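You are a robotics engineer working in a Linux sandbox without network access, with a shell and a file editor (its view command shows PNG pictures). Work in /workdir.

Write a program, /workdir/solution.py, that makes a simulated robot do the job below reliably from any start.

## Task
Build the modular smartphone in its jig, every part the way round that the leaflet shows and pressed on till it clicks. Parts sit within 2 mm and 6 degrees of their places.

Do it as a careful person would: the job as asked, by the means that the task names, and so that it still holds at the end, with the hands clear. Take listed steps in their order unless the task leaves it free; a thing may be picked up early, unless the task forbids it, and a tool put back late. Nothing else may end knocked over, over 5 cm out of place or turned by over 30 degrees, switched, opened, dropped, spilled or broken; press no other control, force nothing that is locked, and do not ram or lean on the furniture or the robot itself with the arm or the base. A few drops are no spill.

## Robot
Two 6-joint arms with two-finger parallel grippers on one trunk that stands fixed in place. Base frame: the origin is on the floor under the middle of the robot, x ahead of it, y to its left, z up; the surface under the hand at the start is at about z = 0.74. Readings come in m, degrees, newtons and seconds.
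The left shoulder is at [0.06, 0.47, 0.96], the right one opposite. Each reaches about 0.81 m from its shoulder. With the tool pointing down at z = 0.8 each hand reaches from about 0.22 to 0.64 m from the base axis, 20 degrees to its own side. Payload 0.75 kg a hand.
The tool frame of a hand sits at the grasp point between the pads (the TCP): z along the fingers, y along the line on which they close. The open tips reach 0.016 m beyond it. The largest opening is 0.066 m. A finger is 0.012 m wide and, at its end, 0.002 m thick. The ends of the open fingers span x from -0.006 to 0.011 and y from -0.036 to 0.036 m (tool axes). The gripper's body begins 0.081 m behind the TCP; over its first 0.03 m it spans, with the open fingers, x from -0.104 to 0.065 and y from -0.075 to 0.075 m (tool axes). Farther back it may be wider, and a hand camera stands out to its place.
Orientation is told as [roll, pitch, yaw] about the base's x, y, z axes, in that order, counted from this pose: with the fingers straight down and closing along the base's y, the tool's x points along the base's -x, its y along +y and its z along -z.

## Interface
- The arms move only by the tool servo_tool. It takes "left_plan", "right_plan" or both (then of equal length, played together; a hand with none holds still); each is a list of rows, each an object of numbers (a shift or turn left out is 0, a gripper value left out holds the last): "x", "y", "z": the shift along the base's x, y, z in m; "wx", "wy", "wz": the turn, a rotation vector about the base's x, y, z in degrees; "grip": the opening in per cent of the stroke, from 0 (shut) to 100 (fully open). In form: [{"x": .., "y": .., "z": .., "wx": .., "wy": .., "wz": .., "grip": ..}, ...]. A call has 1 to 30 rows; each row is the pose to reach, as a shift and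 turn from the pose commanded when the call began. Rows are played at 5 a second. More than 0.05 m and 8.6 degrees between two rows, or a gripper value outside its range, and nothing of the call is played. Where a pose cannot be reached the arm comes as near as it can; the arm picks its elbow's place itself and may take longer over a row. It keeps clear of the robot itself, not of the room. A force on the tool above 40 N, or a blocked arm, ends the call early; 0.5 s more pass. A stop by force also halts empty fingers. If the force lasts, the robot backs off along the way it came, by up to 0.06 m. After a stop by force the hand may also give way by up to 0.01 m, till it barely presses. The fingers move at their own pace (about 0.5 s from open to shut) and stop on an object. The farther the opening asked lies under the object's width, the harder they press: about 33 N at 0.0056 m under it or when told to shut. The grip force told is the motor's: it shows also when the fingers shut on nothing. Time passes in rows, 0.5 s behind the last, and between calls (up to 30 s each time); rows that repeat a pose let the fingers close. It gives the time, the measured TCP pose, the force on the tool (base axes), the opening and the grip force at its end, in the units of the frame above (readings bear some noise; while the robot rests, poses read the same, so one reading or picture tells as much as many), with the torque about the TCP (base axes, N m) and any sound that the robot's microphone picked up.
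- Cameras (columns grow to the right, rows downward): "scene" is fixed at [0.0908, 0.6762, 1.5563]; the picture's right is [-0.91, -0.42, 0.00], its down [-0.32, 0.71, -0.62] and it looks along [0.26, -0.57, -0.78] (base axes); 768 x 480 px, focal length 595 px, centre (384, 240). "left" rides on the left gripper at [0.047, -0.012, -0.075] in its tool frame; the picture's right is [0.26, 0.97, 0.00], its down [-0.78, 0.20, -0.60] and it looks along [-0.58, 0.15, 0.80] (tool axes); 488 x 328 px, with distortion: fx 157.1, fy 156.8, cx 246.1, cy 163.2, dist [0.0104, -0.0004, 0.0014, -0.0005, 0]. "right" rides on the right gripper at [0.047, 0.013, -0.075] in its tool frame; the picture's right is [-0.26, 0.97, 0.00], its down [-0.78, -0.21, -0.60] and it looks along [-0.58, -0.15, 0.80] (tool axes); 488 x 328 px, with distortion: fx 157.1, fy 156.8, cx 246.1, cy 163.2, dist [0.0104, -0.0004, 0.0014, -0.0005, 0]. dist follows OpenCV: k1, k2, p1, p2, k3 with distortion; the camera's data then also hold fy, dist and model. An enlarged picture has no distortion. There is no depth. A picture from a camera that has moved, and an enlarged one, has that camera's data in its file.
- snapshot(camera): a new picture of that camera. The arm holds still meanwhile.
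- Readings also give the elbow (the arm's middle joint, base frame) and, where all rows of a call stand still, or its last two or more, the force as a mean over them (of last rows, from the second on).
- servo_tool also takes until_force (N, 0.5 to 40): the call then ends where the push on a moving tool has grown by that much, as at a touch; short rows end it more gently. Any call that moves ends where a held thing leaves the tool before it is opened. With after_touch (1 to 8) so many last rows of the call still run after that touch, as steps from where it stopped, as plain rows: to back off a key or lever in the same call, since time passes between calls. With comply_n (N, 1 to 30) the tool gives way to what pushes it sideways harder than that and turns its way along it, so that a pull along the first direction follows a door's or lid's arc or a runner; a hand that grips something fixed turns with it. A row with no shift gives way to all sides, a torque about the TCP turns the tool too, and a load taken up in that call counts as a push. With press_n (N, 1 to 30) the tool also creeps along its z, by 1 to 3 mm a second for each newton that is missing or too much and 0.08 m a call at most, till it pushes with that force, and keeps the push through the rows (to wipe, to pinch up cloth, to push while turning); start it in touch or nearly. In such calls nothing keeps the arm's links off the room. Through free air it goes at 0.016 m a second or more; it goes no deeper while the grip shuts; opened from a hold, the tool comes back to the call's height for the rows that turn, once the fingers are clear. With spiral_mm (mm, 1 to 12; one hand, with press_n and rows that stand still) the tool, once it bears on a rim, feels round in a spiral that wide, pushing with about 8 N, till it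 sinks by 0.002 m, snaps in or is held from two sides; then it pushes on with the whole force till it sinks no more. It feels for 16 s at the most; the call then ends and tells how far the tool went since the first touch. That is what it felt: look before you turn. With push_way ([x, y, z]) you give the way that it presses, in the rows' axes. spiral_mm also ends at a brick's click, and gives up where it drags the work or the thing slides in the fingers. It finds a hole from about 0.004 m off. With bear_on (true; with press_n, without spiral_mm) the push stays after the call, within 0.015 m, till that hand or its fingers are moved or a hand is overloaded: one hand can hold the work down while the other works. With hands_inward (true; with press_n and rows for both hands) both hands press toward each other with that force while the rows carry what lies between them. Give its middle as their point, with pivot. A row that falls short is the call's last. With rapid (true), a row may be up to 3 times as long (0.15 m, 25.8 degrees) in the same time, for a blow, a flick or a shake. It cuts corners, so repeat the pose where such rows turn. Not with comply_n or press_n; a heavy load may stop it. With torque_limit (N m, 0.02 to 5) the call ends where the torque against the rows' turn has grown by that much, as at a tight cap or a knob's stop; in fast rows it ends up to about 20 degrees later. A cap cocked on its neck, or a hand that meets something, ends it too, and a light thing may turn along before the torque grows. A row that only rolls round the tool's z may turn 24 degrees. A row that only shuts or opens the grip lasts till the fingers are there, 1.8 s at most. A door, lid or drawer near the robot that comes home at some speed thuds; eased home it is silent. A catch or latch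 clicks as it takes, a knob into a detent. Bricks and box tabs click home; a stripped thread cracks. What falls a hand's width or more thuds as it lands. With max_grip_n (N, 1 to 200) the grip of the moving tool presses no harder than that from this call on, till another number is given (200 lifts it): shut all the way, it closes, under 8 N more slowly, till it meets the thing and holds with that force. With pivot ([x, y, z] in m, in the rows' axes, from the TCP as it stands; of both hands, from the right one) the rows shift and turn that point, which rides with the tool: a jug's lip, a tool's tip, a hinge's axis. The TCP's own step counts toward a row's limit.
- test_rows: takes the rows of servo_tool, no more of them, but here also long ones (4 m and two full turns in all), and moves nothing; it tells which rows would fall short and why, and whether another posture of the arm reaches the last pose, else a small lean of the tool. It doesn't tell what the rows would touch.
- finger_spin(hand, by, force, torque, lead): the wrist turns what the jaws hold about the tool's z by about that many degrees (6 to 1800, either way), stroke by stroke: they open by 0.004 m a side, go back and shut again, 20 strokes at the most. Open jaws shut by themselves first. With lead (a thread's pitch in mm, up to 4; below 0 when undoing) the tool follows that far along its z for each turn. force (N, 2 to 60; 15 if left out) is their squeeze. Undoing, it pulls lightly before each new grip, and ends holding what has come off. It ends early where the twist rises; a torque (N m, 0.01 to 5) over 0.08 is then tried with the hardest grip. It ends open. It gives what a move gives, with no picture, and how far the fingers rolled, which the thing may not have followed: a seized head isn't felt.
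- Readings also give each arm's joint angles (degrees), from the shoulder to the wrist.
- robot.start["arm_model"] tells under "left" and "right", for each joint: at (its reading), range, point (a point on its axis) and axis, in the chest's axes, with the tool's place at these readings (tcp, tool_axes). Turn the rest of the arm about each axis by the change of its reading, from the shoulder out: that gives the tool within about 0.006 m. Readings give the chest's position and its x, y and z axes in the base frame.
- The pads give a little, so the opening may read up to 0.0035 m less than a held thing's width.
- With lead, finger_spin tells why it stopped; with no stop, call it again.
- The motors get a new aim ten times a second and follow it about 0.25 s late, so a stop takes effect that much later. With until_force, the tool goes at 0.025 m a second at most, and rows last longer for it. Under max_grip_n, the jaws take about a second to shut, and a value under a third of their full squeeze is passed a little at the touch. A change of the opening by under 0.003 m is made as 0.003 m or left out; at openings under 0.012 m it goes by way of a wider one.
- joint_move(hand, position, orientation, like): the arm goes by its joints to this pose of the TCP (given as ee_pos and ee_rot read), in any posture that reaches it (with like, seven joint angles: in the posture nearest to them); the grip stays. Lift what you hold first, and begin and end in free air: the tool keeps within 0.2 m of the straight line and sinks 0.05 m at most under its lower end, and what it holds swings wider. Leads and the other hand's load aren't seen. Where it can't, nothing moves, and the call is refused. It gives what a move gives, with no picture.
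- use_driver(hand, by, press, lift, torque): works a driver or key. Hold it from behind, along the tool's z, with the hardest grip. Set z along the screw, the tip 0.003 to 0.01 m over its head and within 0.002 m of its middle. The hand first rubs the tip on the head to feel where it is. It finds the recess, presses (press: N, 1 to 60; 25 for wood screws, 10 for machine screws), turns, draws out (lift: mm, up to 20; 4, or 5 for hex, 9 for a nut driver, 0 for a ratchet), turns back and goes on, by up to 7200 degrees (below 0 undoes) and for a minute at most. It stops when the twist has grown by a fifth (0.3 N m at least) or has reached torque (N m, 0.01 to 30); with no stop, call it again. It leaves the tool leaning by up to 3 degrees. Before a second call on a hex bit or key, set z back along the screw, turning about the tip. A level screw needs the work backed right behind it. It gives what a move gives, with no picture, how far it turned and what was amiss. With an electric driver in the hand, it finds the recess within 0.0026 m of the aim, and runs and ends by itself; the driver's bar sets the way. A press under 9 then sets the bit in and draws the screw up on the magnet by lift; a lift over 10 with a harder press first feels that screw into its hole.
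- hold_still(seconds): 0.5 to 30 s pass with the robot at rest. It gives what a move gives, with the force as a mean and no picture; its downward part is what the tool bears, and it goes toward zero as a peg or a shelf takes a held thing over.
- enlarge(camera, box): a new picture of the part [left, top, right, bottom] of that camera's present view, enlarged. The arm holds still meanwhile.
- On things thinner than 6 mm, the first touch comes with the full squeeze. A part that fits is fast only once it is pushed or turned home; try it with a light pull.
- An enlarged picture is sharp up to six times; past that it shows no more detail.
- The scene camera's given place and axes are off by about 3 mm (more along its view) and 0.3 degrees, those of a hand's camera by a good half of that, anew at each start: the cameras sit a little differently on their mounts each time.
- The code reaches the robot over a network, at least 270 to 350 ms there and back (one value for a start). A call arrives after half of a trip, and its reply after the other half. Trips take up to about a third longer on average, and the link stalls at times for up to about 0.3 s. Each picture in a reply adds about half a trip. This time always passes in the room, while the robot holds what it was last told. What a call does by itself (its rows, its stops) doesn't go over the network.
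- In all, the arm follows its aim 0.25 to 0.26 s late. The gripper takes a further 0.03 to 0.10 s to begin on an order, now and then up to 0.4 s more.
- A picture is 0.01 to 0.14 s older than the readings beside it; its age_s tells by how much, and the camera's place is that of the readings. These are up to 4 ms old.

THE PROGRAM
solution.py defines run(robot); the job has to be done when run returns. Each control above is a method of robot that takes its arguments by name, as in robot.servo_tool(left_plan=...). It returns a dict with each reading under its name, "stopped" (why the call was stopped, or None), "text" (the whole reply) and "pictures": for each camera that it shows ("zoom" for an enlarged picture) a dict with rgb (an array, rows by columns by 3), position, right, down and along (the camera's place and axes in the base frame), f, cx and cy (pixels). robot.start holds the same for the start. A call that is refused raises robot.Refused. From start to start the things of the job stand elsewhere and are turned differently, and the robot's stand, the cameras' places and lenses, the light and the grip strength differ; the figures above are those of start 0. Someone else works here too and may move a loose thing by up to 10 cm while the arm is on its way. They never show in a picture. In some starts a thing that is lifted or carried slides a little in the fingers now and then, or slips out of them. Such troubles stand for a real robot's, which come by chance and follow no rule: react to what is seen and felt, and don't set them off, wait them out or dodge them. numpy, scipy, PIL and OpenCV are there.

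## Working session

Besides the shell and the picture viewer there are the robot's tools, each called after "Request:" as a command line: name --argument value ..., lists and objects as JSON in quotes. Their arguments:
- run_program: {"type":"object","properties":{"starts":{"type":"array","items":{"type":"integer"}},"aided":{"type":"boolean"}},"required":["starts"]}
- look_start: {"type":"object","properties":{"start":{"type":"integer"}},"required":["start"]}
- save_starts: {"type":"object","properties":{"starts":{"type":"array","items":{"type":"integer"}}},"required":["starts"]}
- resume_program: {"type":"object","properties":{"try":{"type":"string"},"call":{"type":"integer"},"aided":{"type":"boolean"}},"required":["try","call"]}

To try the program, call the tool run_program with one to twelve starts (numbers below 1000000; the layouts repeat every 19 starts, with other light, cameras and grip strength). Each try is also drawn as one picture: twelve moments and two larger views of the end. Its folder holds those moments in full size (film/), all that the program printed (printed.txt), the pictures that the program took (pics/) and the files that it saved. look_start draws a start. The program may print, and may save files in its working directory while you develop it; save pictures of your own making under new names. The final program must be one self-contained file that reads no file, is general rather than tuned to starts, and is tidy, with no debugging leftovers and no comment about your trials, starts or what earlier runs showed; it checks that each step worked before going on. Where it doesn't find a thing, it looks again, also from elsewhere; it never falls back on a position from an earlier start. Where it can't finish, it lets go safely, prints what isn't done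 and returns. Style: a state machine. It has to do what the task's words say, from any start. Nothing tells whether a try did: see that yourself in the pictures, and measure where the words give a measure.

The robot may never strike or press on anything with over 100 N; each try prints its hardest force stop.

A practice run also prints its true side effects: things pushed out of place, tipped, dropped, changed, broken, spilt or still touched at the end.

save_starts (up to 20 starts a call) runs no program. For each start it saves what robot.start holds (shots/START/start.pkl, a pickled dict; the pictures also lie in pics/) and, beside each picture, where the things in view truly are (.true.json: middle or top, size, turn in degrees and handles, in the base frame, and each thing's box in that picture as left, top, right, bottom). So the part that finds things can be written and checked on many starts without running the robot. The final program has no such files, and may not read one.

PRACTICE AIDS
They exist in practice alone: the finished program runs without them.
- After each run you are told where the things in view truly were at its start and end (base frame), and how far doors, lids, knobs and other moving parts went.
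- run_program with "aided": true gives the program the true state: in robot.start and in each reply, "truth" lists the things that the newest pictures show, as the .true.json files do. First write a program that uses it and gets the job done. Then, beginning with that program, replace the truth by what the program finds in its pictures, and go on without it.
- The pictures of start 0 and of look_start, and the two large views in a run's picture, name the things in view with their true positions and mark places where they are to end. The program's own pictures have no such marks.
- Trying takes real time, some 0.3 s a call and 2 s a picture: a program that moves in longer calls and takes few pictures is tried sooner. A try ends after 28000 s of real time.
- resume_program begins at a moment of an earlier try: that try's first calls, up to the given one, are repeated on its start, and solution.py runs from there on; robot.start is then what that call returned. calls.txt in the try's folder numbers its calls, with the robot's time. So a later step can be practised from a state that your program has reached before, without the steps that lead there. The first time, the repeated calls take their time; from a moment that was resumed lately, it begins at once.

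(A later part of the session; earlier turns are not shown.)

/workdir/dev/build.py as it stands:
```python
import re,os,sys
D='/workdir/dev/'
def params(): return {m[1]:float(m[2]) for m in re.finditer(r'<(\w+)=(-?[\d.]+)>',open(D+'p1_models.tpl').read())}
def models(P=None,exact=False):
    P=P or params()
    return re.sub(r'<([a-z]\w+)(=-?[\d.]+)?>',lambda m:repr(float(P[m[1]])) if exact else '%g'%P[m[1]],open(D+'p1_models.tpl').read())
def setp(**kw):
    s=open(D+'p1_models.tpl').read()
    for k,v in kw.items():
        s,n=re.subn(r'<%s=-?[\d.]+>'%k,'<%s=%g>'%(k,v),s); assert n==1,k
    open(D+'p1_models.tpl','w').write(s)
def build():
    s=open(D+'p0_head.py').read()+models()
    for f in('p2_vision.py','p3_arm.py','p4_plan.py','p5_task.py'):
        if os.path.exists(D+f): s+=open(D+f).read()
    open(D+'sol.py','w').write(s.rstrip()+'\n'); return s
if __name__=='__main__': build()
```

View /workdir/runs/024_start3/film.png

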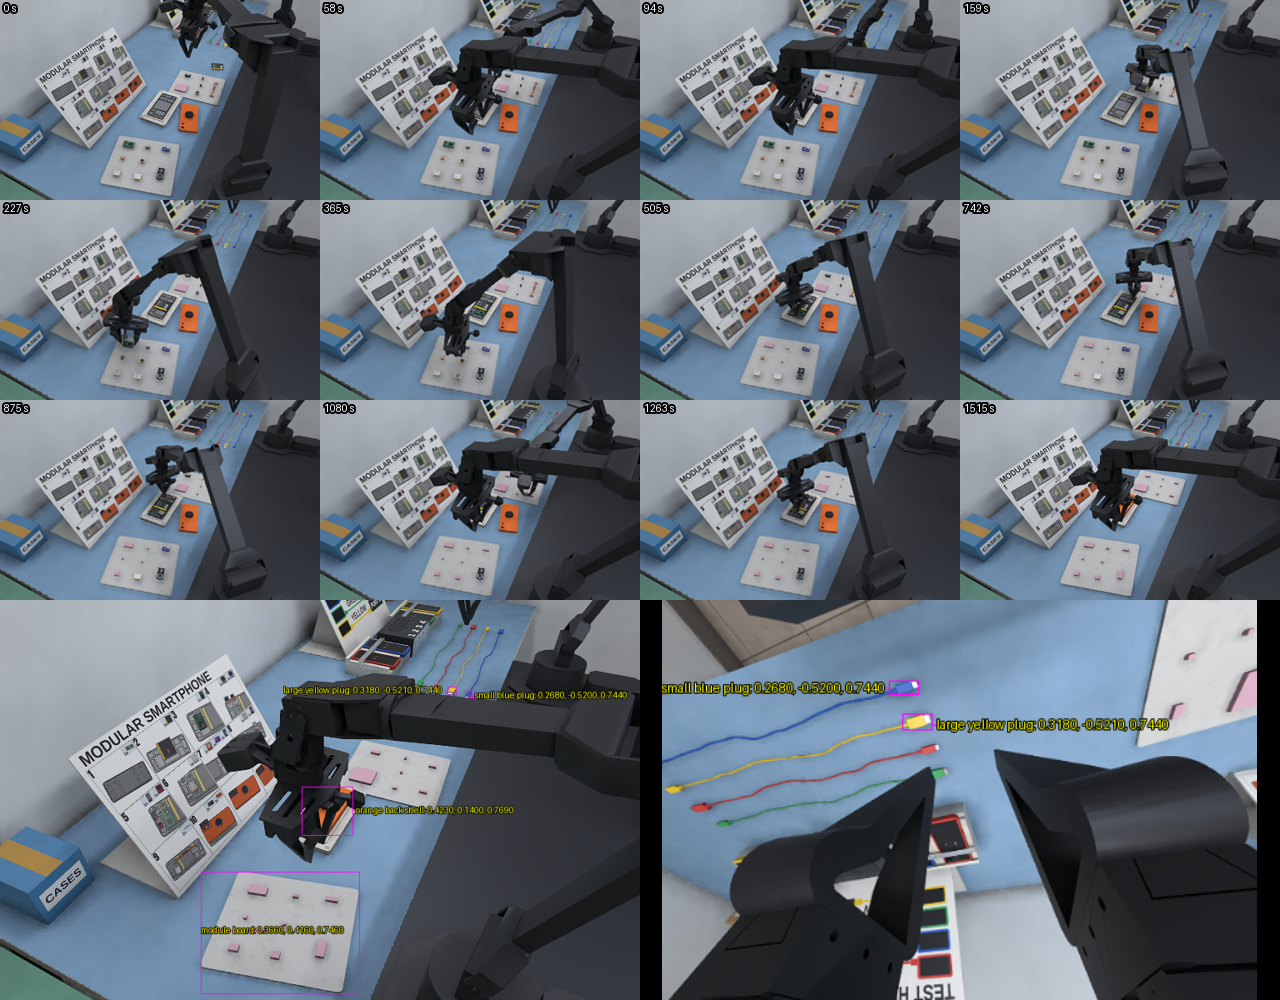

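```bash
cd /workdir && ls && ls dev && wc -l dev/*.py dev/*.tpl && cat dev/mk.sh
```

```text
dev
pics
runs
shots
solution.py
start0
tmp
__pycache__
build.py
calib.py
dbg.py
mk.sh
p0_head.py
p1_models.tpl
p2_vision.py
p3_arm.py
p4_plan.py
p5_task.py
sol.py
u.py
v.py
x.py
    17 dev/build.py
    47 dev/calib.py
    86 dev/dbg.py
    81 dev/p0_head.py
   233 dev/p2_vision.py
   253 dev/p3_arm.py
   137 dev/p4_plan.py
   371 dev/p5_task.py
  1281 dev/sol.py
    27 dev/u.py
    26 dev/v.py
    50 dev/x.py
   206 dev/p1_models.tpl
  2815 total
#!/bin/bash
# mk.sh [run call state]: builds sol.py and a logging solution.py
cd /workdir; python dev/build.py
if [ -n "$1" ]; then B="dbg.resume(robot,'$1',$2,'$3').run()"; else B="Assembly(robot).run()"; fi
cat > solution.py <<EOT
import sys; sys.path.insert(0,'/workdir/dev')
import dbg, sol
from sol import *
def run(robot): dbg.harness(robot,sol,body)
def body(robot): $B
EOT
```

```bash
cd /workdir && cat dev/p5_task.py
```

```text
# ------------------------------------------------------------------- bench

LANDMARKS = ("jig", *BOARDS)
MIDDLE, EXTENT = np.array([400.0, 0.0, 0.0]), 620  # the part of the bench that the arms can get at
# Places for the left hand that are out of the way; those for the right one lie opposite.
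PARKING = (300, 440, 980)
ASIDE = ((280, 110, 1050), PARKING, (330, 700, 980))

# How far things may be off along and about their axes.
LYING_FLAT = (10, 10, 8, 0.3, 0.3, 4)
LYING_ANYHOW = (8, 8, 4, 10, 10, 8)
ON_ITS_POST = (2, 2, 0.3, 0.3, 0.3, 3)
AS_LEFT = (1.5, 1.5, 0.7, 1, 1, 3)
IN_THE_FINGERS = (1.5, 1.5, 0.5, 0.5, 1, 2)


def moved(bodies, motion):
    return [body.moved(motion @ body.pose) for body in bodies]


def square(point, half):
    return ring(*point[:2], 2 * half, 2 * half, point[2])


def gap(part, place):
    """How far the corners of a part are from where they are to be, seen from above."""
    return np.abs(apply(inverse(place), part.around(0)[:4]) - part.moved(np.eye(4)).around(0)[:4])[:, :2].max()


def identify(picture, bodies, others, doubt):
    """Fits bodies that were found by their outline in each way round, level and leaning, and returns the best fit."""
    frame = bodies[0].pose
    leans = [(0, 0), (14, 0), (-14, 0), (0, 14), (0, -14)] if doubt[3] > 1 else [(0, 0)]
    starts = [frame @ pose(turn=about("xyz", (*lean, yaw))) @ inverse(frame) for lean in leans for yaw in (0, 180, 90, 270)]
    return max((Fit(picture, bodies, others, frame, doubt, (32, 24, 12, 6, 3, 2), start) for start in starts), key=lambda fit: fit.score)


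def laid_down(part, eye, others):
    """Slides a part along the line of sight till it lies on what is under it, and returns that pose."""
    length, width, _ = SIZES[part.name]
    underside = apply(part.pose, [(x * length, y * width, 0) for x in np.linspace(-0.45, 0.45, 7) for y in np.linspace(-0.45, 0.45, 7)])
    shifts = np.arange(-50, 50, 0.25)[:, None] * unit(part.pose[:3, 3] - eye)
    points = underside + shifts[:, None]
    touches = np.minimum(distance(points, others), points[..., 2] - TABLE).min(1) < 0
    return pose(shifts[np.argmax(touches)] * touches.any()) @ part.pose


class Bench:
    """What is known of the things on the bench, and the looks and moves that keep it up to date."""

    def __init__(self, robot):
        self.robot = robot
        self.arms = [Arm(robot, side) for side in ("left", "right")]
        self.scene = Picture(robot.start["pictures"]["scene"])
        self.things = {}
        self.bases = {}  # the landmark on which a part sits in its proper place

    @property
    def jig(self):
        return self.things["jig"].pose

    def group(self, name):
        return [self.things[name]] + [self.things[part] for part, base in self.bases.items() if base == name]

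    def besides(self, bodies):
        return [body for body in self.things.values() if body.name not in [other.name for other in bodies]]

    def cross(self, arm, tip, opening=None):
        """Takes a hand to a pose, over the top of everything on the bench."""
        ends = [raised(end, CARRY - arm.lowest(end)) for end in (arm.tip, tip) if arm.lowest(end) < CARRY - 1]
        near = np.all(np.abs(arm.miss(tip)) < (10, 10, 99, 10, 10, 10))
        arm.travel(*([] if near else ends), tip, opening=opening)

    def park(self, arm, place=PARKING):
        tip = pose(place * np.array([1, np.sign(arm.shoulder[1]), 1]), FINGERS_DOWN)
        if np.linalg.norm(arm.miss(tip)[:3]) > 70:
            self.cross(arm, tip)

    def go(self, arm, tip, opening=None):
        """Takes a hand to a pose, with the other one out of its way."""
        self.park(self.arms[arm is self.arms[0]])
        self.cross(arm, tip, opening)

    def overlook(self, names):
        """Looks for these things with the scene camera, with the arms now here, now there. Tells whether all were found."""
        missing = list(names)
        for place in ASIDE:
            for arm in self.arms:
                self.park(arm, place)
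            self.scene = Picture(self.robot.snapshot(camera="scene")["pictures"]["scene"]).moved(self.scene.pose)
            missing = [name for name in missing if not self.spot(name)]
            if not missing:
                break
        return not missing

    def spot(self, name):
        """Looks for one thing in the scene camera's picture. A landmark lies flat on the bench, which tells about the camera's place."""
        at = pose(MIDDLE + (TABLE + FLOOR_HEIGHT * (name == "jig")) * UP)
        bodies = [Body(name, at)] + [Body(part, at @ pose((x, y, POST_TOP))) for part, (x, y) in BOARDS.get(name, {}).items()]
        others = self.besides(bodies) + [ROBOT]
        grain = np.clip(SIZES[name][1] / 28, 1, 3)
        for motion in search(self.scene, bodies, others if name in LANDMARKS else [], at[:3, 3], EXTENT, range(0, 360, 6), grain, 3):
            guess = moved(bodies, motion)
            picture = enlarge(self.robot, "scene", self.scene, guess[0].around(20))
            fit = identify(picture, guess, others, LYING_FLAT if name in LANDMARKS else LYING_ANYHOW)
            if fit.score > 0.65:
                found = fit.motion @ guess[0].pose
                level = flat(*found[:2, 3], at[2, 3], yaw_of(found)) @ inverse(found) if name in LANDMARKS else np.eye(4)
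                self.scene.pose = level @ self.scene.pose
                self.things.update({body.name: body for body in moved(guess, level @ fit.motion)})
                self.bases.update({body.name: name for body in bodies[1:]})
                if name in SEATS:
                    self.things[name].pose = laid_down(self.things[name], self.scene.pose[:3, 3], others[:-1])
                return True
        return False

    def orient(self, arm):
        """Learns from two looks at the jig where an arm truly is."""
        for height, turns in ((110, (0,)), (90, (-60, 60))):
            self.go(*easiest([arm], viewpoints([arm], self.jig[:3, 3], height, turns), self.jig), STROKE)
            if not arm.oriented and not arm.calibrate():
                raise Trouble("the fingertips aren't seen")
            self.take_bearings(arm, "jig")

    def take_bearings(self, arm, name=None):
        """Learns from a picture of a landmark, the nearest one if none is named, where a hand truly is."""
        tip = arm.tip
        below = np.r_[tip[:2, 3], TABLE + POST_TOP]
        away, name = (0, name) if name else min((distance(below, [self.things[name]]), name) for name in LANDMARKS)
        if away > 40:
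            return
        group = self.group(name)
        others = arm.bodies() + self.besides(group + arm.bodies())
        picture = arm.photo(square(below, 70 + away) if tip[2, 3] < CARRY + 10 else group[0].around(30))
        doubt = (5, 5, 5, 1, 1, 1) if arm.oriented else (15, 15, 15, 5, 5, 5)
        fit = match(picture, group, others, pose(tip[:3, 3]), doubt, 25 if arm.oriented else 70, 8)
        if fit.score < 0.45:
            raise Trouble(f"the {name} isn't seen")
        seen = inverse(fit.motion) @ tip
        miss = difference(tip, seen)
        if name != "jig" and (np.hypot(*miss[:2]) > 6 or abs(miss[5]) > 1.5):
            slide = flat(*tip[:2, 3], 0, miss[5]) @ flat(*-seen[:2, 3], 0)
            for body in group:
                body.pose = slide @ body.pose
            seen = slide @ seen
        arm.learn(seen @ inverse(arm.tip_in_tool), (1.5, 1.5, 1, 0.3, 0.3, 0.4))

    def locate(self, arm, part, doubt):
        """Fits a part near the place where it is thought to lie. Tells whether it is there."""
        picture = arm.photo(part.around(6))
        fit = match(picture, [part], arm.bodies() + self.besides([part]), part.pose, doubt, 8, 12)
        if fit.score > 0.5:
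            part.pose = fit.motion @ part.pose
        return fit.score > 0.5

    def check_hold(self, arm):
        """Measures how the part sits in the fingers. Tells whether it is seen there."""
        *hand, part = arm.bodies()
        fit = match(arm.photo(part.around(5)), [part], hand + self.besides([part]), arm.tip, IN_THE_FINGERS, 6, 8)
        if fit.score > 0.45:
            arm.held.pose = inverse(arm.tip) @ fit.motion @ part.pose
        return fit.score > 0.45

    def seek(self, part):
        """Looks for a part with the hands' cameras, where it was last seen and around. Tells whether it was found."""
        half = np.hypot(*SIZES[part.name][:2]) / 2
        for dx, dy in ((0, 0), (-50, 70), (-50, -70), (40, 70), (40, -70)):
            point = np.r_[part.pose[:2, 3] + (dx, dy), TABLE + POST_TOP]
            arm, tip = easiest(self.arms, viewpoints(self.arms, point, 55, (-30, 0, 30)), self.jig)
            self.go(arm, tip, STROKE)
            self.take_bearings(arm)
            guess, others = part.moved(flat(*point, yaw_of(part.pose))), self.besides([part])
            picture = arm.photo(square(point, 65 + half))
            for motion in search(picture, [guess], arm.bodies(), point, 65, range(0, 360, 10), max(0.6, half / 30), 4):
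                candidate = guess.moved(motion @ guess.pose)
                candidate.pose = laid_down(candidate, picture.pose[:3, 3], others)
                fit = identify(arm.photo(candidate.around(8)), [candidate], arm.bodies() + others, LYING_ANYHOW)
                if fit.score > 0.65:
                    part.pose = fit.motion @ candidate.pose
                    return True
        return False


# ----------------------------------------------------------- state machine

RESTING_HEIGHT = 1.2  # a part lies that far above its seat till it is pressed
PAD_GIVE = 1.2  # the opening reads that much less than the width of what is held
PUSHES = (12, 20, 28, 34, 38)
TROUBLES_ALLOWED = 8


class Assembly:
    """The state machine. Each state is a method that returns the next one."""

    def __init__(self, robot):
        self.bench = Bench(robot)
        self.to_do = list(SEATS)
        self.arm = self.route = None
        self.troubles = self.picks = self.clicks = 0

    @property
    def part(self):
        return self.bench.things[self.to_do[0]]

    @property
    def seat(self):
        return self.bench.jig @ pose(SEATS[self.to_do[0]])

    def gripping(self):
        return abs(self.arm.opening + PAD_GIVE - self.route.width) < 2

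    def run(self):
        state = self.survey
        while state:
            try:
                state = state()
            except (Trouble, self.bench.robot.Refused) as trouble:
                print(f"{self.to_do[0]}: {trouble}")
                self.troubles += 1
                state = self.recover if self.troubles <= TROUBLES_ALLOWED + 2 else None

    def survey(self):
        bench = self.bench
        if not bench.overlook([*LANDMARKS, "back shell", "battery"]):
            raise Trouble("not everything is seen")
        for arm in bench.arms:
            bench.orient(arm)
        return self.plan

    def plan(self):
        bench = self.bench
        self.route = Route(self.part, self.seat, bench.besides([self.part]), bench.arms, bench.jig, self.picks < 4)
        self.arm = self.route.arm
        return self.pick

    def pick(self):
        bench, arm, part, route = self.bench, self.arm, self.part, self.route
        planned = part.pose
        doubt = ON_ITS_POST if part.name in bench.bases else LYING_ANYHOW
        bench.go(arm, raised(part.pose @ route.grip, 30), route.width + 9)
        bench.take_bearings(arm)
        if not bench.locate(arm, part, doubt):
            return self.find
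        if np.abs(difference(part.pose, planned)).max() > 8:
            return self.plan
        arm.settle(raised(part.pose @ route.grip, 10), (1.5, 1.5, 1.2))
        if not bench.locate(arm, part, doubt):
            return self.find
        arm.settle(part.pose @ route.grip, (1, 0.6, 1))
        bench.bases.pop(part.name, None)
        self.picks += 1
        arm.grip(route.width - 6)
        if not self.gripping():
            raise Trouble("the fingers didn't close on the part")
        arm.held = part.moved(inverse(arm.tip) @ part.pose)
        arm.step(raised(arm.tip, 12))
        bench.check_hold(arm)
        return self.set_down

    def set_down(self):
        bench, arm, goal = self.bench, self.arm, self.route.goal

        def above(height):
            return raised(goal @ inverse(arm.held.pose), height)

        def measure():
            bench.take_bearings(arm)
            if not bench.check_hold(arm) and self.route.last:
                raise Trouble("the part isn't seen in the fingers")

        def in_place():
            return gap(arm.bodies()[-1], goal) < (0.8 if self.route.last else 3)

        bench.go(arm, above(24))
        measure()
        arm.settle(above(8), (1.5, 1.5, 0.8))
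        measure()
        for _ in range(10):
            arm.land(above(RESTING_HEIGHT * self.route.last), 0.7)
            if in_place():
                measure()
                if in_place():
                    return self.release
            arm.step(above(5))
        raise Trouble("the part doesn't come down in its place")

    def release(self):
        arm = self.arm
        self.part.pose = arm.bodies()[-1].pose
        arm.held = None
        arm.grip(self.route.width + 4)
        arm.step(raised(arm.tip, 12))
        return self.inspect

    def inspect(self):
        bench, arm, part = self.bench, self.arm, self.part
        arm.travel(raised(arm.tip, 8), opening=max(arm.opening, 35))
        bench.take_bearings(arm)
        if not bench.locate(arm, part, AS_LEFT):
            return self.find
        if gap(part, self.seat) > 1.5:
            return self.plan
        return self.advance if sum(arm.clicks for arm in bench.arms) > self.clicks else self.press

    def press(self):
        bench, part = self.bench, self.part
        for point in PRESS_POINTS[part.name]:
            tips = [leaning_tip(np.add(point, RESTING_HEIGHT * UP), turn, tilt, 5) for turn in range(0, 360, 30) for tilt in TILTS]
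            arm, tip = easiest(bench.arms, self.seat @ np.array(tips), bench.jig)
            self.arm = arm
            bench.go(arm, raised(tip, 16), 0)
            bench.take_bearings(arm)
            arm.settle(raised(tip, 6), (1.5, 1.5, 1.5))
            for _ in range(8):
                arm.land(tip, 1.5)
                if np.abs(arm.miss(tip)[:2]).max() < 1.2:
                    arm.press(PUSHES)
                    break
                arm.step(raised(tip, 4))
            arm.step(raised(arm.tip, 12))
        if sum(arm.clicks for arm in bench.arms) == self.clicks:
            raise Trouble("no click")
        return self.inspect

    def advance(self):
        self.part.pose = self.seat
        self.bench.bases[self.part.name] = "jig"
        print(f"{self.to_do.pop(0)}: clicked into its seat")
        self.troubles, self.picks, self.clicks = 0, 0, sum(arm.clicks for arm in self.bench.arms)
        return self.plan if self.to_do else self.finish

    def find(self):
        self.bench.bases.pop(self.part.name, None)
        if not self.bench.seek(self.part) and not self.bench.overlook([self.part.name]):
            raise Trouble("the part isn't found")
        return self.plan

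    def recover(self):
        """Backs off upward, and goes on according to what the hand still holds."""
        arm = self.arm
        if not arm:
            return self.survey if self.troubles < 3 else self.finish
        if arm.held and not self.gripping():
            self.part.pose, arm.held = arm.bodies()[-1].pose, None
        if not arm.held:
            arm.grip(arm.opening + 6)
        arm.step(raised(arm.tip, max(CARRY - arm.lowest(arm.tip), 0)))
        if arm.held:
            return self.put_aside
        return self.find if self.troubles < TROUBLES_ALLOWED else self.finish

    def put_aside(self):
        """Chooses a free place where what the hand holds can be set down, to be taken anew."""
        bench, arm = self.bench, self.arm
        part = arm.bodies()[-1]
        places = np.array(resting_places(part, bench.besides([part]), bench.arms))
        _, tip = easiest([arm], places @ inverse(arm.held.pose), bench.jig)
        self.route.goal, self.route.last = tip @ arm.held.pose, False
        return self.set_down

    def finish(self):
        for arm in self.bench.arms:
            self.bench.park(arm)
        if self.to_do:
            print("Not done: " + ", ".join(self.to_do))


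def run(robot):
    Assembly(robot).run()
```

```bash
cd /workdir && cat dev/p0_head.py dev/p1_models.tpl
```

```text
"""Builds the modular smartphone in its jig.

The things of the job are described as small solid models. Their edges are
fitted to the pictures, which tells where a hand truly is, where a part lies and
how it sits in the fingers. A state machine takes the parts in the leaflet's
order: find, pick, set into the pocket, press till it clicks, check.

Lengths are in mm, poses are 4 x 4 matrices in the base frame.
"""
import copy
import itertools

import cv2
import numpy as np
from scipy.spatial import ConvexHull
from scipy.spatial.transform import Rotation

UP = np.array([0.0, 0.0, 1.0])
FINGERS_DOWN = np.diag([-1.0, 1.0, -1.0])


# ---------------------------------------------------------------- geometry

def pose(at=(0, 0, 0), turn=None):
    matrix = np.eye(4)
    matrix[:3, 3] = at
    if turn is not None:
        matrix[:3, :3] = turn
    return matrix


def about(axis, degrees):
    """The turn about the x, y or z axis, or about several in a row."""
    return Rotation.from_euler(axis, degrees, degrees=True).as_matrix()


def flat(x, y, z, yaw=0.0):
    return pose((x, y, z), about("z", yaw))


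def inverse(matrix):
    return pose(-matrix[:3, :3].T @ matrix[:3, 3], matrix[:3, :3].T)


def apply(matrix, points):
    return np.asarray(points, float) @ matrix[:3, :3].T + matrix[:3, 3]


def to_vector(matrix):
    """A pose as its shift and its rotation vector in degrees."""
    return np.r_[matrix[:3, 3], Rotation.from_matrix(matrix[:3, :3]).as_rotvec(degrees=True)]


def from_vector(vector):
    return pose(vector[:3], Rotation.from_rotvec(vector[3:], degrees=True).as_matrix())


def difference(first, second):
    """How far one pose is from another, along and about the base's axes."""
    return to_vector(pose((first - second)[:3, 3], first[:3, :3] @ second[:3, :3].T))


def raised(matrix, height):
    return pose(height * UP) @ matrix


def yaw_of(matrix):
    return np.degrees(np.arctan2(matrix[1, 0], matrix[0, 0]))


def tilt_of(matrix):
    return np.degrees(np.arccos(np.clip(matrix[2, 2], -1, 1)))


def wrap(degrees, period=360.0):
    return (degrees + period / 2) % period - period / 2


def unit(vectors):
    return vectors / (np.linalg.norm(vectors, axis=-1, keepdims=True) + 1e-12)


# ------------------------------------------------------------------ models

BLACK, SLATE, GREY, WHITE = (28, 28, 32), (70, 74, 84), (120, 122, 128), (200, 200, 205)
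STEEL, GOLD, NAVY, PINK = (165, 165, 168), (200, 155, 50), (25, 35, 85), (175, 130, 145)
CREAM, BOARD, BENCH, ORANGE = (190, 186, 170), (165, 163, 156), (100, 130, 155), (200, 95, 40)


class Solid:
    """A convex solid between two rings of corners. A shiny one may look light or dark;
    of a vague one only the bulk is known, so it hides things but its edges aren't used."""

    def __init__(self, low, high, colour, shiny=False, vague=False):
        self.corners = np.vstack([low, high]).astype(float)
        self.colour, self.shiny, self.vague = np.array(colour, float), shiny, vague
        self.planes = np.unique(ConvexHull(self.corners).equations.round(5), axis=0)
        n = len(low)
        edges = [(n + i, n + (i + 1) % n) for i in range(n)]
        if np.linalg.norm(self.corners[0] - self.corners[n]) > 0.35:
            edges += [(i, (i + 1) % n) for i in range(n)]
            edges += [(i, n + i) for i in range(n) if n == 4]
        self.edges = np.array(edges)


def ring(x, y, length, width, z, radius=0.0):
    """The corners of a rectangle, rounded by radius."""
    arc = np.radians(np.linspace(0, 90, 4 if radius < 3 else 8) if radius else [45])
    points = [(x + sx * (length / 2 - radius) + radius * np.cos(a + k * np.pi / 2),
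               y + sy * (width / 2 - radius) + radius * np.sin(a + k * np.pi / 2), z)
              for k, (sx, sy) in enumerate([(1, 1), (-1, 1), (-1, -1), (1, -1)]) for a in arc]
    return np.array(points)


def block(x, y, length, width, bottom, top, colour, radius=0.0, **looks):
    return Solid(ring(x, y, length, width, bottom, radius), ring(x, y, length, width, top, radius), colour, **looks)


def disc(x, y, diameter, bottom, top, colour, **looks):
    angles = np.linspace(0, 2 * np.pi, 32 if diameter > 8 else 16, endpoint=False)
    rim = np.c_[x + diameter / 2 * np.cos(angles), y + diameter / 2 * np.sin(angles), np.zeros(len(angles))]
    return Solid(rim + bottom * UP, rim + top * UP, colour, **looks)


def fence(x, y, length, width, bottom, top, colour, play=<play=0.24>, wall=<wall=1.28>, bevel=<bevel=1.13>, **looks):
    """The four bevelled walls of a pocket for a part of that length and width."""
    section = (play, bottom), (play, top - bevel), (play + wall, top), (play + wall, bottom)
    corners = np.stack([ring(x, y, length + 2 * out, width + 2 * out, z) for out, z in section], axis=1)
    return [Solid(corners[i - 1], corners[i], colour, **looks) for i in range(4)]


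def camera_module(size, height, colour, lens, glass, top):
    return [block(0, 0, size, size, 0, height, colour, shiny=colour == STEEL),
            disc(0, 0, lens, height, top, BLACK), disc(0, 0, glass, top, top + 0.05, NAVY)]


def plug_socket(x, y, z):
    return fence(x, y, <sockx=6>, <socky=7>, z, z + <sockh=1.5>, BLACK) + [block(x, y, 3, 5, z, z + <sockpad=0.2>, GOLD)]


def contact(x, length, z, width=3.0):
    return block(x, 0, width, length, z, z + 0.1, GOLD)


# Each part has its origin in the middle of its underside, and the phone's axes: x along the
# phone away from its cameras, y across it toward the rear cameras.
SHAPES = {
    "battery": [block(0, 0, 56, 60, 0, <bath=5.61>, (42, 42, 48)),
                block(<bandx=-24.56>, 0, <bandl=6.88>, <bandw=58.97>, <bath>, <bath> + 0.1, (190, 160, 40)),
                block(<barx=-3.84>, <bary=-19.37>, <barl=24.3>, <barw=9.27>, <bath>, <bath> + 0.1, WHITE)],
    "logic board": [block(0, 0, 24, 40, 0, <logh=3>, (35, 85, 58)),
                    block(<chipx=0>, <chipy=-7>, <chipl=12>, <chipl>, <logh>, <logh> + <chiph=0.2>, BLACK),
                    *fence(<shx=0>, <shy=-7>, 18, 22, <logh>, <logh> + <shfh=1.6>, STEEL, shiny=True),
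                    *plug_socket(<lsx=4>, <lsy=13.8>, <logh>)],
    "silver camera": camera_module(15, <silh=5.26>, STEEL, <sill=12.64>, <silg=7.32>, <silt=6.03>),
    "gold camera": camera_module(12, <golh=4.85>, (185, 145, 45), <goll=10>, <golg=5.96>, <golt=5.75>),
    "earpiece": [block(0, 0, 8, 16, 0, <earh=4.24>, SLATE), block(0, 0, <earl=5.73>, <earw=12.68>, <earh>, <earh> + 0.1, (135, 142, 155)),
                 *[disc(<eaox=-0.3> + <eadx=1.46> * x, <eaoy=0.28> + <eady=1.42> * y, <eadd=0.81>, <earh>, <earh> + 0.15, BLACK) for x in (-1, 0, 1) for y in np.arange(-3.5, 4)]],
    "red camera": camera_module(9, <redh=4.26>, (160, 35, 30), <redl=7.5>, <redg=4.39>, <redt=5.39>),
    "chip shield": [block(0, 0, 18, 22, 0, <shih=3.66>, STEEL, shiny=True),
                    *[disc(x, y, <shid=1.5>, <shih>, <shih> + 0.05, BLACK) for x in (-<shix=5>, <shix>) for y in (-<shiy=7>, 0, <shiy>)]],
    "vibration module": [block(0, 0, 11, 11, 0, <vibh=4.01>, (170, 95, 45)), disc(0, 0, <vibd=7.3>, <vibh>, <vibh> + 0.1, STEEL)],
    "headphone module": [block(0, 0, 14, 8, 0, <heah=5>, (110, 55, 150)), contact(<heax=-4.99>, <heal=6.13>, <heah>)],
    "socket board": [block(0, 0, 14, 28, 0, <soch=3>, (45, 75, 150)),
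                     block(<usbx=3.55>, <usby=-6.97>, <usbl=6.71>, <usbw=7.98>, <soch>, <usbh=5.34>, STEEL, 1.0, shiny=True),
                     *plug_socket(<ssx=-3.5>, <ssy=3.8>, <soch>)],
    "card reader": [block(0, 0, 18, 20, 0, <carh=4.07>, WHITE), contact(<carx=-6.77>, <carl=15.01>, <carh>),
                    block(<cplx=2>, 0, <cpll=12.6>, <cplw=15>, <carh>, <carh> + 0.1, STEEL, shiny=True)],
    "speaker": [block(0, 0, 18, 28, 0, <speh=4.62>, BLACK), contact(<spex=-6.51>, <spel=14.23>, <speh>),
                block(<grix=2.17>, 0, <gril=11.15>, <griw=22.21>, <speh>, <speh> + 0.1, (135, 142, 155))],
    "flex strip": [block(0, 0, <flexl=100>, <flexw=7.1>, <flexz=2.29>, <flexz> + 0.3, (175, 105, 35)),
                   block(0, 0, <stil=22>, <flexw>, <flexz>, <stih=5.18>, SLATE),
                   *[block(x, 0, <plul=6>, <pluw=7>, 0, <flexz>, BLACK) for x in (-<plux=50.5>, <plux>)],
                   *[block(x, 0, <plul>, <pluw>, <flexz>, <pluh=2.78>, STEEL, shiny=True) for x in (-<plux>, <plux>)]],
    "back shell": [block(0, 0, <shel=152>, <shew=72>, 0, <sheh=10.5>, ORANGE, <sher=7>),
                   disc(<knox=6>, 0, <knod=34>, <knob=14.5>, <knot=21>, BLACK), disc(<knox>, 0, 24, <sheh>, <knob>, BLACK, vague=True),
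                   disc(<knox>, 0, 31.5, <knot>, 22, BLACK),
                   *fence(<bfx=-52>, <bfy=22>, 40, 20, <sheh>, <sheh> + <bfh=1.5>, ORANGE, vague=True),
                   disc(<ho1x=-62>, <hoy=22>, <hol1=11.7>, <sheh>, <sheh> + 0.05, (100, 100, 100)), disc(<ho2x=-42>, <hoy>, <hol2=8.7>, <sheh>, <sheh> + 0.05, (100, 100, 100))],
    "lens bezel": [block(0, 0, 40, 20, 0, <bezh=3.73>, BLACK, <bezr=1.02>),
                   *[disc(x, 0, d, <bezh>, <bezh> + 0.2, WHITE) for x, d in ((-10, <bez1=15.11>), (10, <bez2=10.1>))],
                   *[disc(x, 0, d, <bezh>, <bezh> + 0.3, NAVY) for x, d in ((-10, <bez3=12.32>), (10, <bez4=7.39>))]],
}
SIZES = {name: solids[0].corners.max(0) * (2, 2, 1) for name, solids in SHAPES.items()}

# The middles of the pockets in the frame, whose origin is the middle of its floor.
POCKETS = {
    "battery": (0, 0), "logic board": (<p1x=-45>, <p1y=-10>), "silver camera": (<p2x=-62>, <p2y=22>), "gold camera": (<p3x=-42>, <p3y=22>),
    "earpiece": (<p4x=-66.5>, <p4y=-1>), "red camera": (<p5x=-66>, <p5y=-23>), "vibration module": (<p6x=63>, <p6y=-24>),
    "headphone module": (<p7x=62.5>, <p7y=24>), "socket board": (<p8x=63.5>, <p8y=0>), "card reader": (<p9x=42>, <p9y=20.5>), "speaker": (<pax=42>, <pay=-17>),
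}
FLOOR_HEIGHT = <floorh=18>


def jig_shape():
    plate, rim = <jigz=-4.33>, <rimz=-0.42>
    solids = [block(0, 0, <jigl=195.12>, <jigw=111.64>, -FLOOR_HEIGHT, plate, CREAM, <jigr=6.02>),
              block(0, 0, <nestl=153.74>, <nestw=74.22>, plate, plate + 0.1, (85, 82, 72)),
              *fence(0, 0, <nestl>, <nestw>, plate, rim, CREAM, 0, <rimw=5.18>, 0),
              block(0, 0, 152, 72, plate, <frz=-0.1>, BLACK, <frr=7.56>), block(0, 0, <flol=148.03>, <flow=68.25>, -0.3, 0, GREY, <flor=5.23>)]
    for side in (-1, 1):
        solids += [block(0, side * <lipy=33.6>, <lipl=134>, <lipt=1.2>, 0, <liph=3>, SLATE, vague=True),
                   block(side * <lipx=73.6>, 0, <lipt>, <lipw=54>, 0, <liph>, SLATE, vague=True)]
        solids += [disc(side * 90, y, 8, plate, plate + <scrh=1>, STEEL, vague=True) for y in (-48, 48)]
    for name, (x, y) in POCKETS.items():
        length, width, _ = SIZES[name]
        solids += fence(x, y, length, width, 0, <wallh=1.7>, BLACK)
        if name in ("silver camera", "gold camera", "earpiece", "red camera", "vibration module"):
            solids.append(block(x, y, <padw=3.07>, <padw>, 0, 0.1, GOLD))
        else:
            solids.append(block(x - length / 2 + <padin=2.52>, y, <padw>, <padf=0.6> * width, 0, 0.1, GOLD))
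    return solids


# Where the parts are laid out on the posts of the two boards.
BOARDS = {
    "left board": {"logic board": (60, 65), "socket board": (65, -70), "gold camera": (0, 0), "earpiece": (60, -5),
                   "card reader": (-60, 0), "vibration module": (0, 70), "chip shield": (-60, 70), "lens bezel": (-35, -70)},
    "right board": {"silver camera": (-60, -15), "red camera": (0, -15), "speaker": (55, 65),
                    "headphone module": (60, -10), "flex strip": (0, -78)},
}
BOARD_TOP, POST_TOP = <boardh=4.24>, 12.0


def board_shape(name):
    solids = [block(0, 0, 200, 230, 0, BOARD_TOP, BOARD, <boardr=8>)]
    for part, (x, y) in BOARDS[name].items():
        length, width, _ = SIZES[part]
        if part == "flex strip":
            solids += [block(x + end, y, 8, 16, BOARD_TOP, POST_TOP, PINK, vague=True) for end in (-50, 50)]
        else:
            solids.append(block(x, y, max(length - 6, 5), max(width - 6, 5), BOARD_TOP, POST_TOP, PINK))
    if name == "right board":
        solids.append(block(<pinkx=-45>, <pinky=65>, <pinkl=50>, <pinkw=54>, BOARD_TOP, POST_TOP, PINK))
    return solids


SHAPES["jig"] = jig_shape()
SHAPES.update({name: board_shape(name) for name in BOARDS})
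SIZES.update({name: SHAPES[name][0].corners.max(0) * (2, 2, 1) for name in ("jig", *BOARDS)})

# The fingertips' straight ends, in the tool's axes.
TIP_X, TIP_Z, TIP_WIDTH = <tipx=2.5>, 16.0, <tipw=10.14>


def finger_shape(side):
    """A finger whose inner face ends in the plane y = 0, and that stands out to one side."""
    back, front = TIP_X - TIP_WIDTH / 2, TIP_X + TIP_WIDTH / 2
    end = [(back, <fi0=-0.06>, <fz0=15.89>), (front, <fi0>, TIP_Z), (<fx0=7.36>, <fo0=1.79>, <fz1=16>), (back, <fo0>, <fz0>)]
    middle = [(<fb1=-12.46>, <fi1=2.66>, -12), (<ff1=12.79>, <fi2=1.58>, -12), (<ff2=12.9>, <fo1=14.1>, -12), (<fb1>, <fo1>, -12)]
    root = [(x, y, z) for z, xs, ys in ((-60, (-26, 30), (4, 42)), (-20, (-12, 16), (3, 24))) for x in xs for y in ys]
    mirror = np.array([1, side, 1])
    return [Solid(mirror * middle, mirror * end, BLACK), Solid(mirror * root[:4], mirror * root[4:], BLACK, vague=True)]


FINGERS = {side: finger_shape(side) for side in (-1, 1)}


class Body:
    def __init__(self, name, at, solids=None):
        self.name, self.pose, self.solids = name, at, solids or SHAPES[name]

    def moved(self, at):
        return Body(self.name, at, self.solids)

    def corners(self):
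        return apply(self.pose, np.vstack([solid.corners for solid in self.solids]))

    def around(self, margin):
        """The corners of a box that leaves margin mm around the body."""
        length, width, height = SIZES[self.name]
        return apply(self.pose, np.vstack([ring(0, 0, length + 2 * margin, width + 2 * margin, z) for z in (0, height)]))


def distance(points, bodies):
    """About how far each point is from the nearest of these bodies; below zero inside one."""
    nearest = np.full(points.shape[:-1], np.inf)
    for body in bodies:
        local = apply(inverse(body.pose), points)
        for solid in body.solids:
            nearest = np.minimum(nearest, (local @ solid.planes[:, :3].T + solid.planes[:, 3]).max(-1))
    return nearest


def fingers(tool, opening):
    return [Body("finger", tool @ pose((0, side * opening / 2, 0)), FINGERS[side]) for side in (-1, 1)]
```

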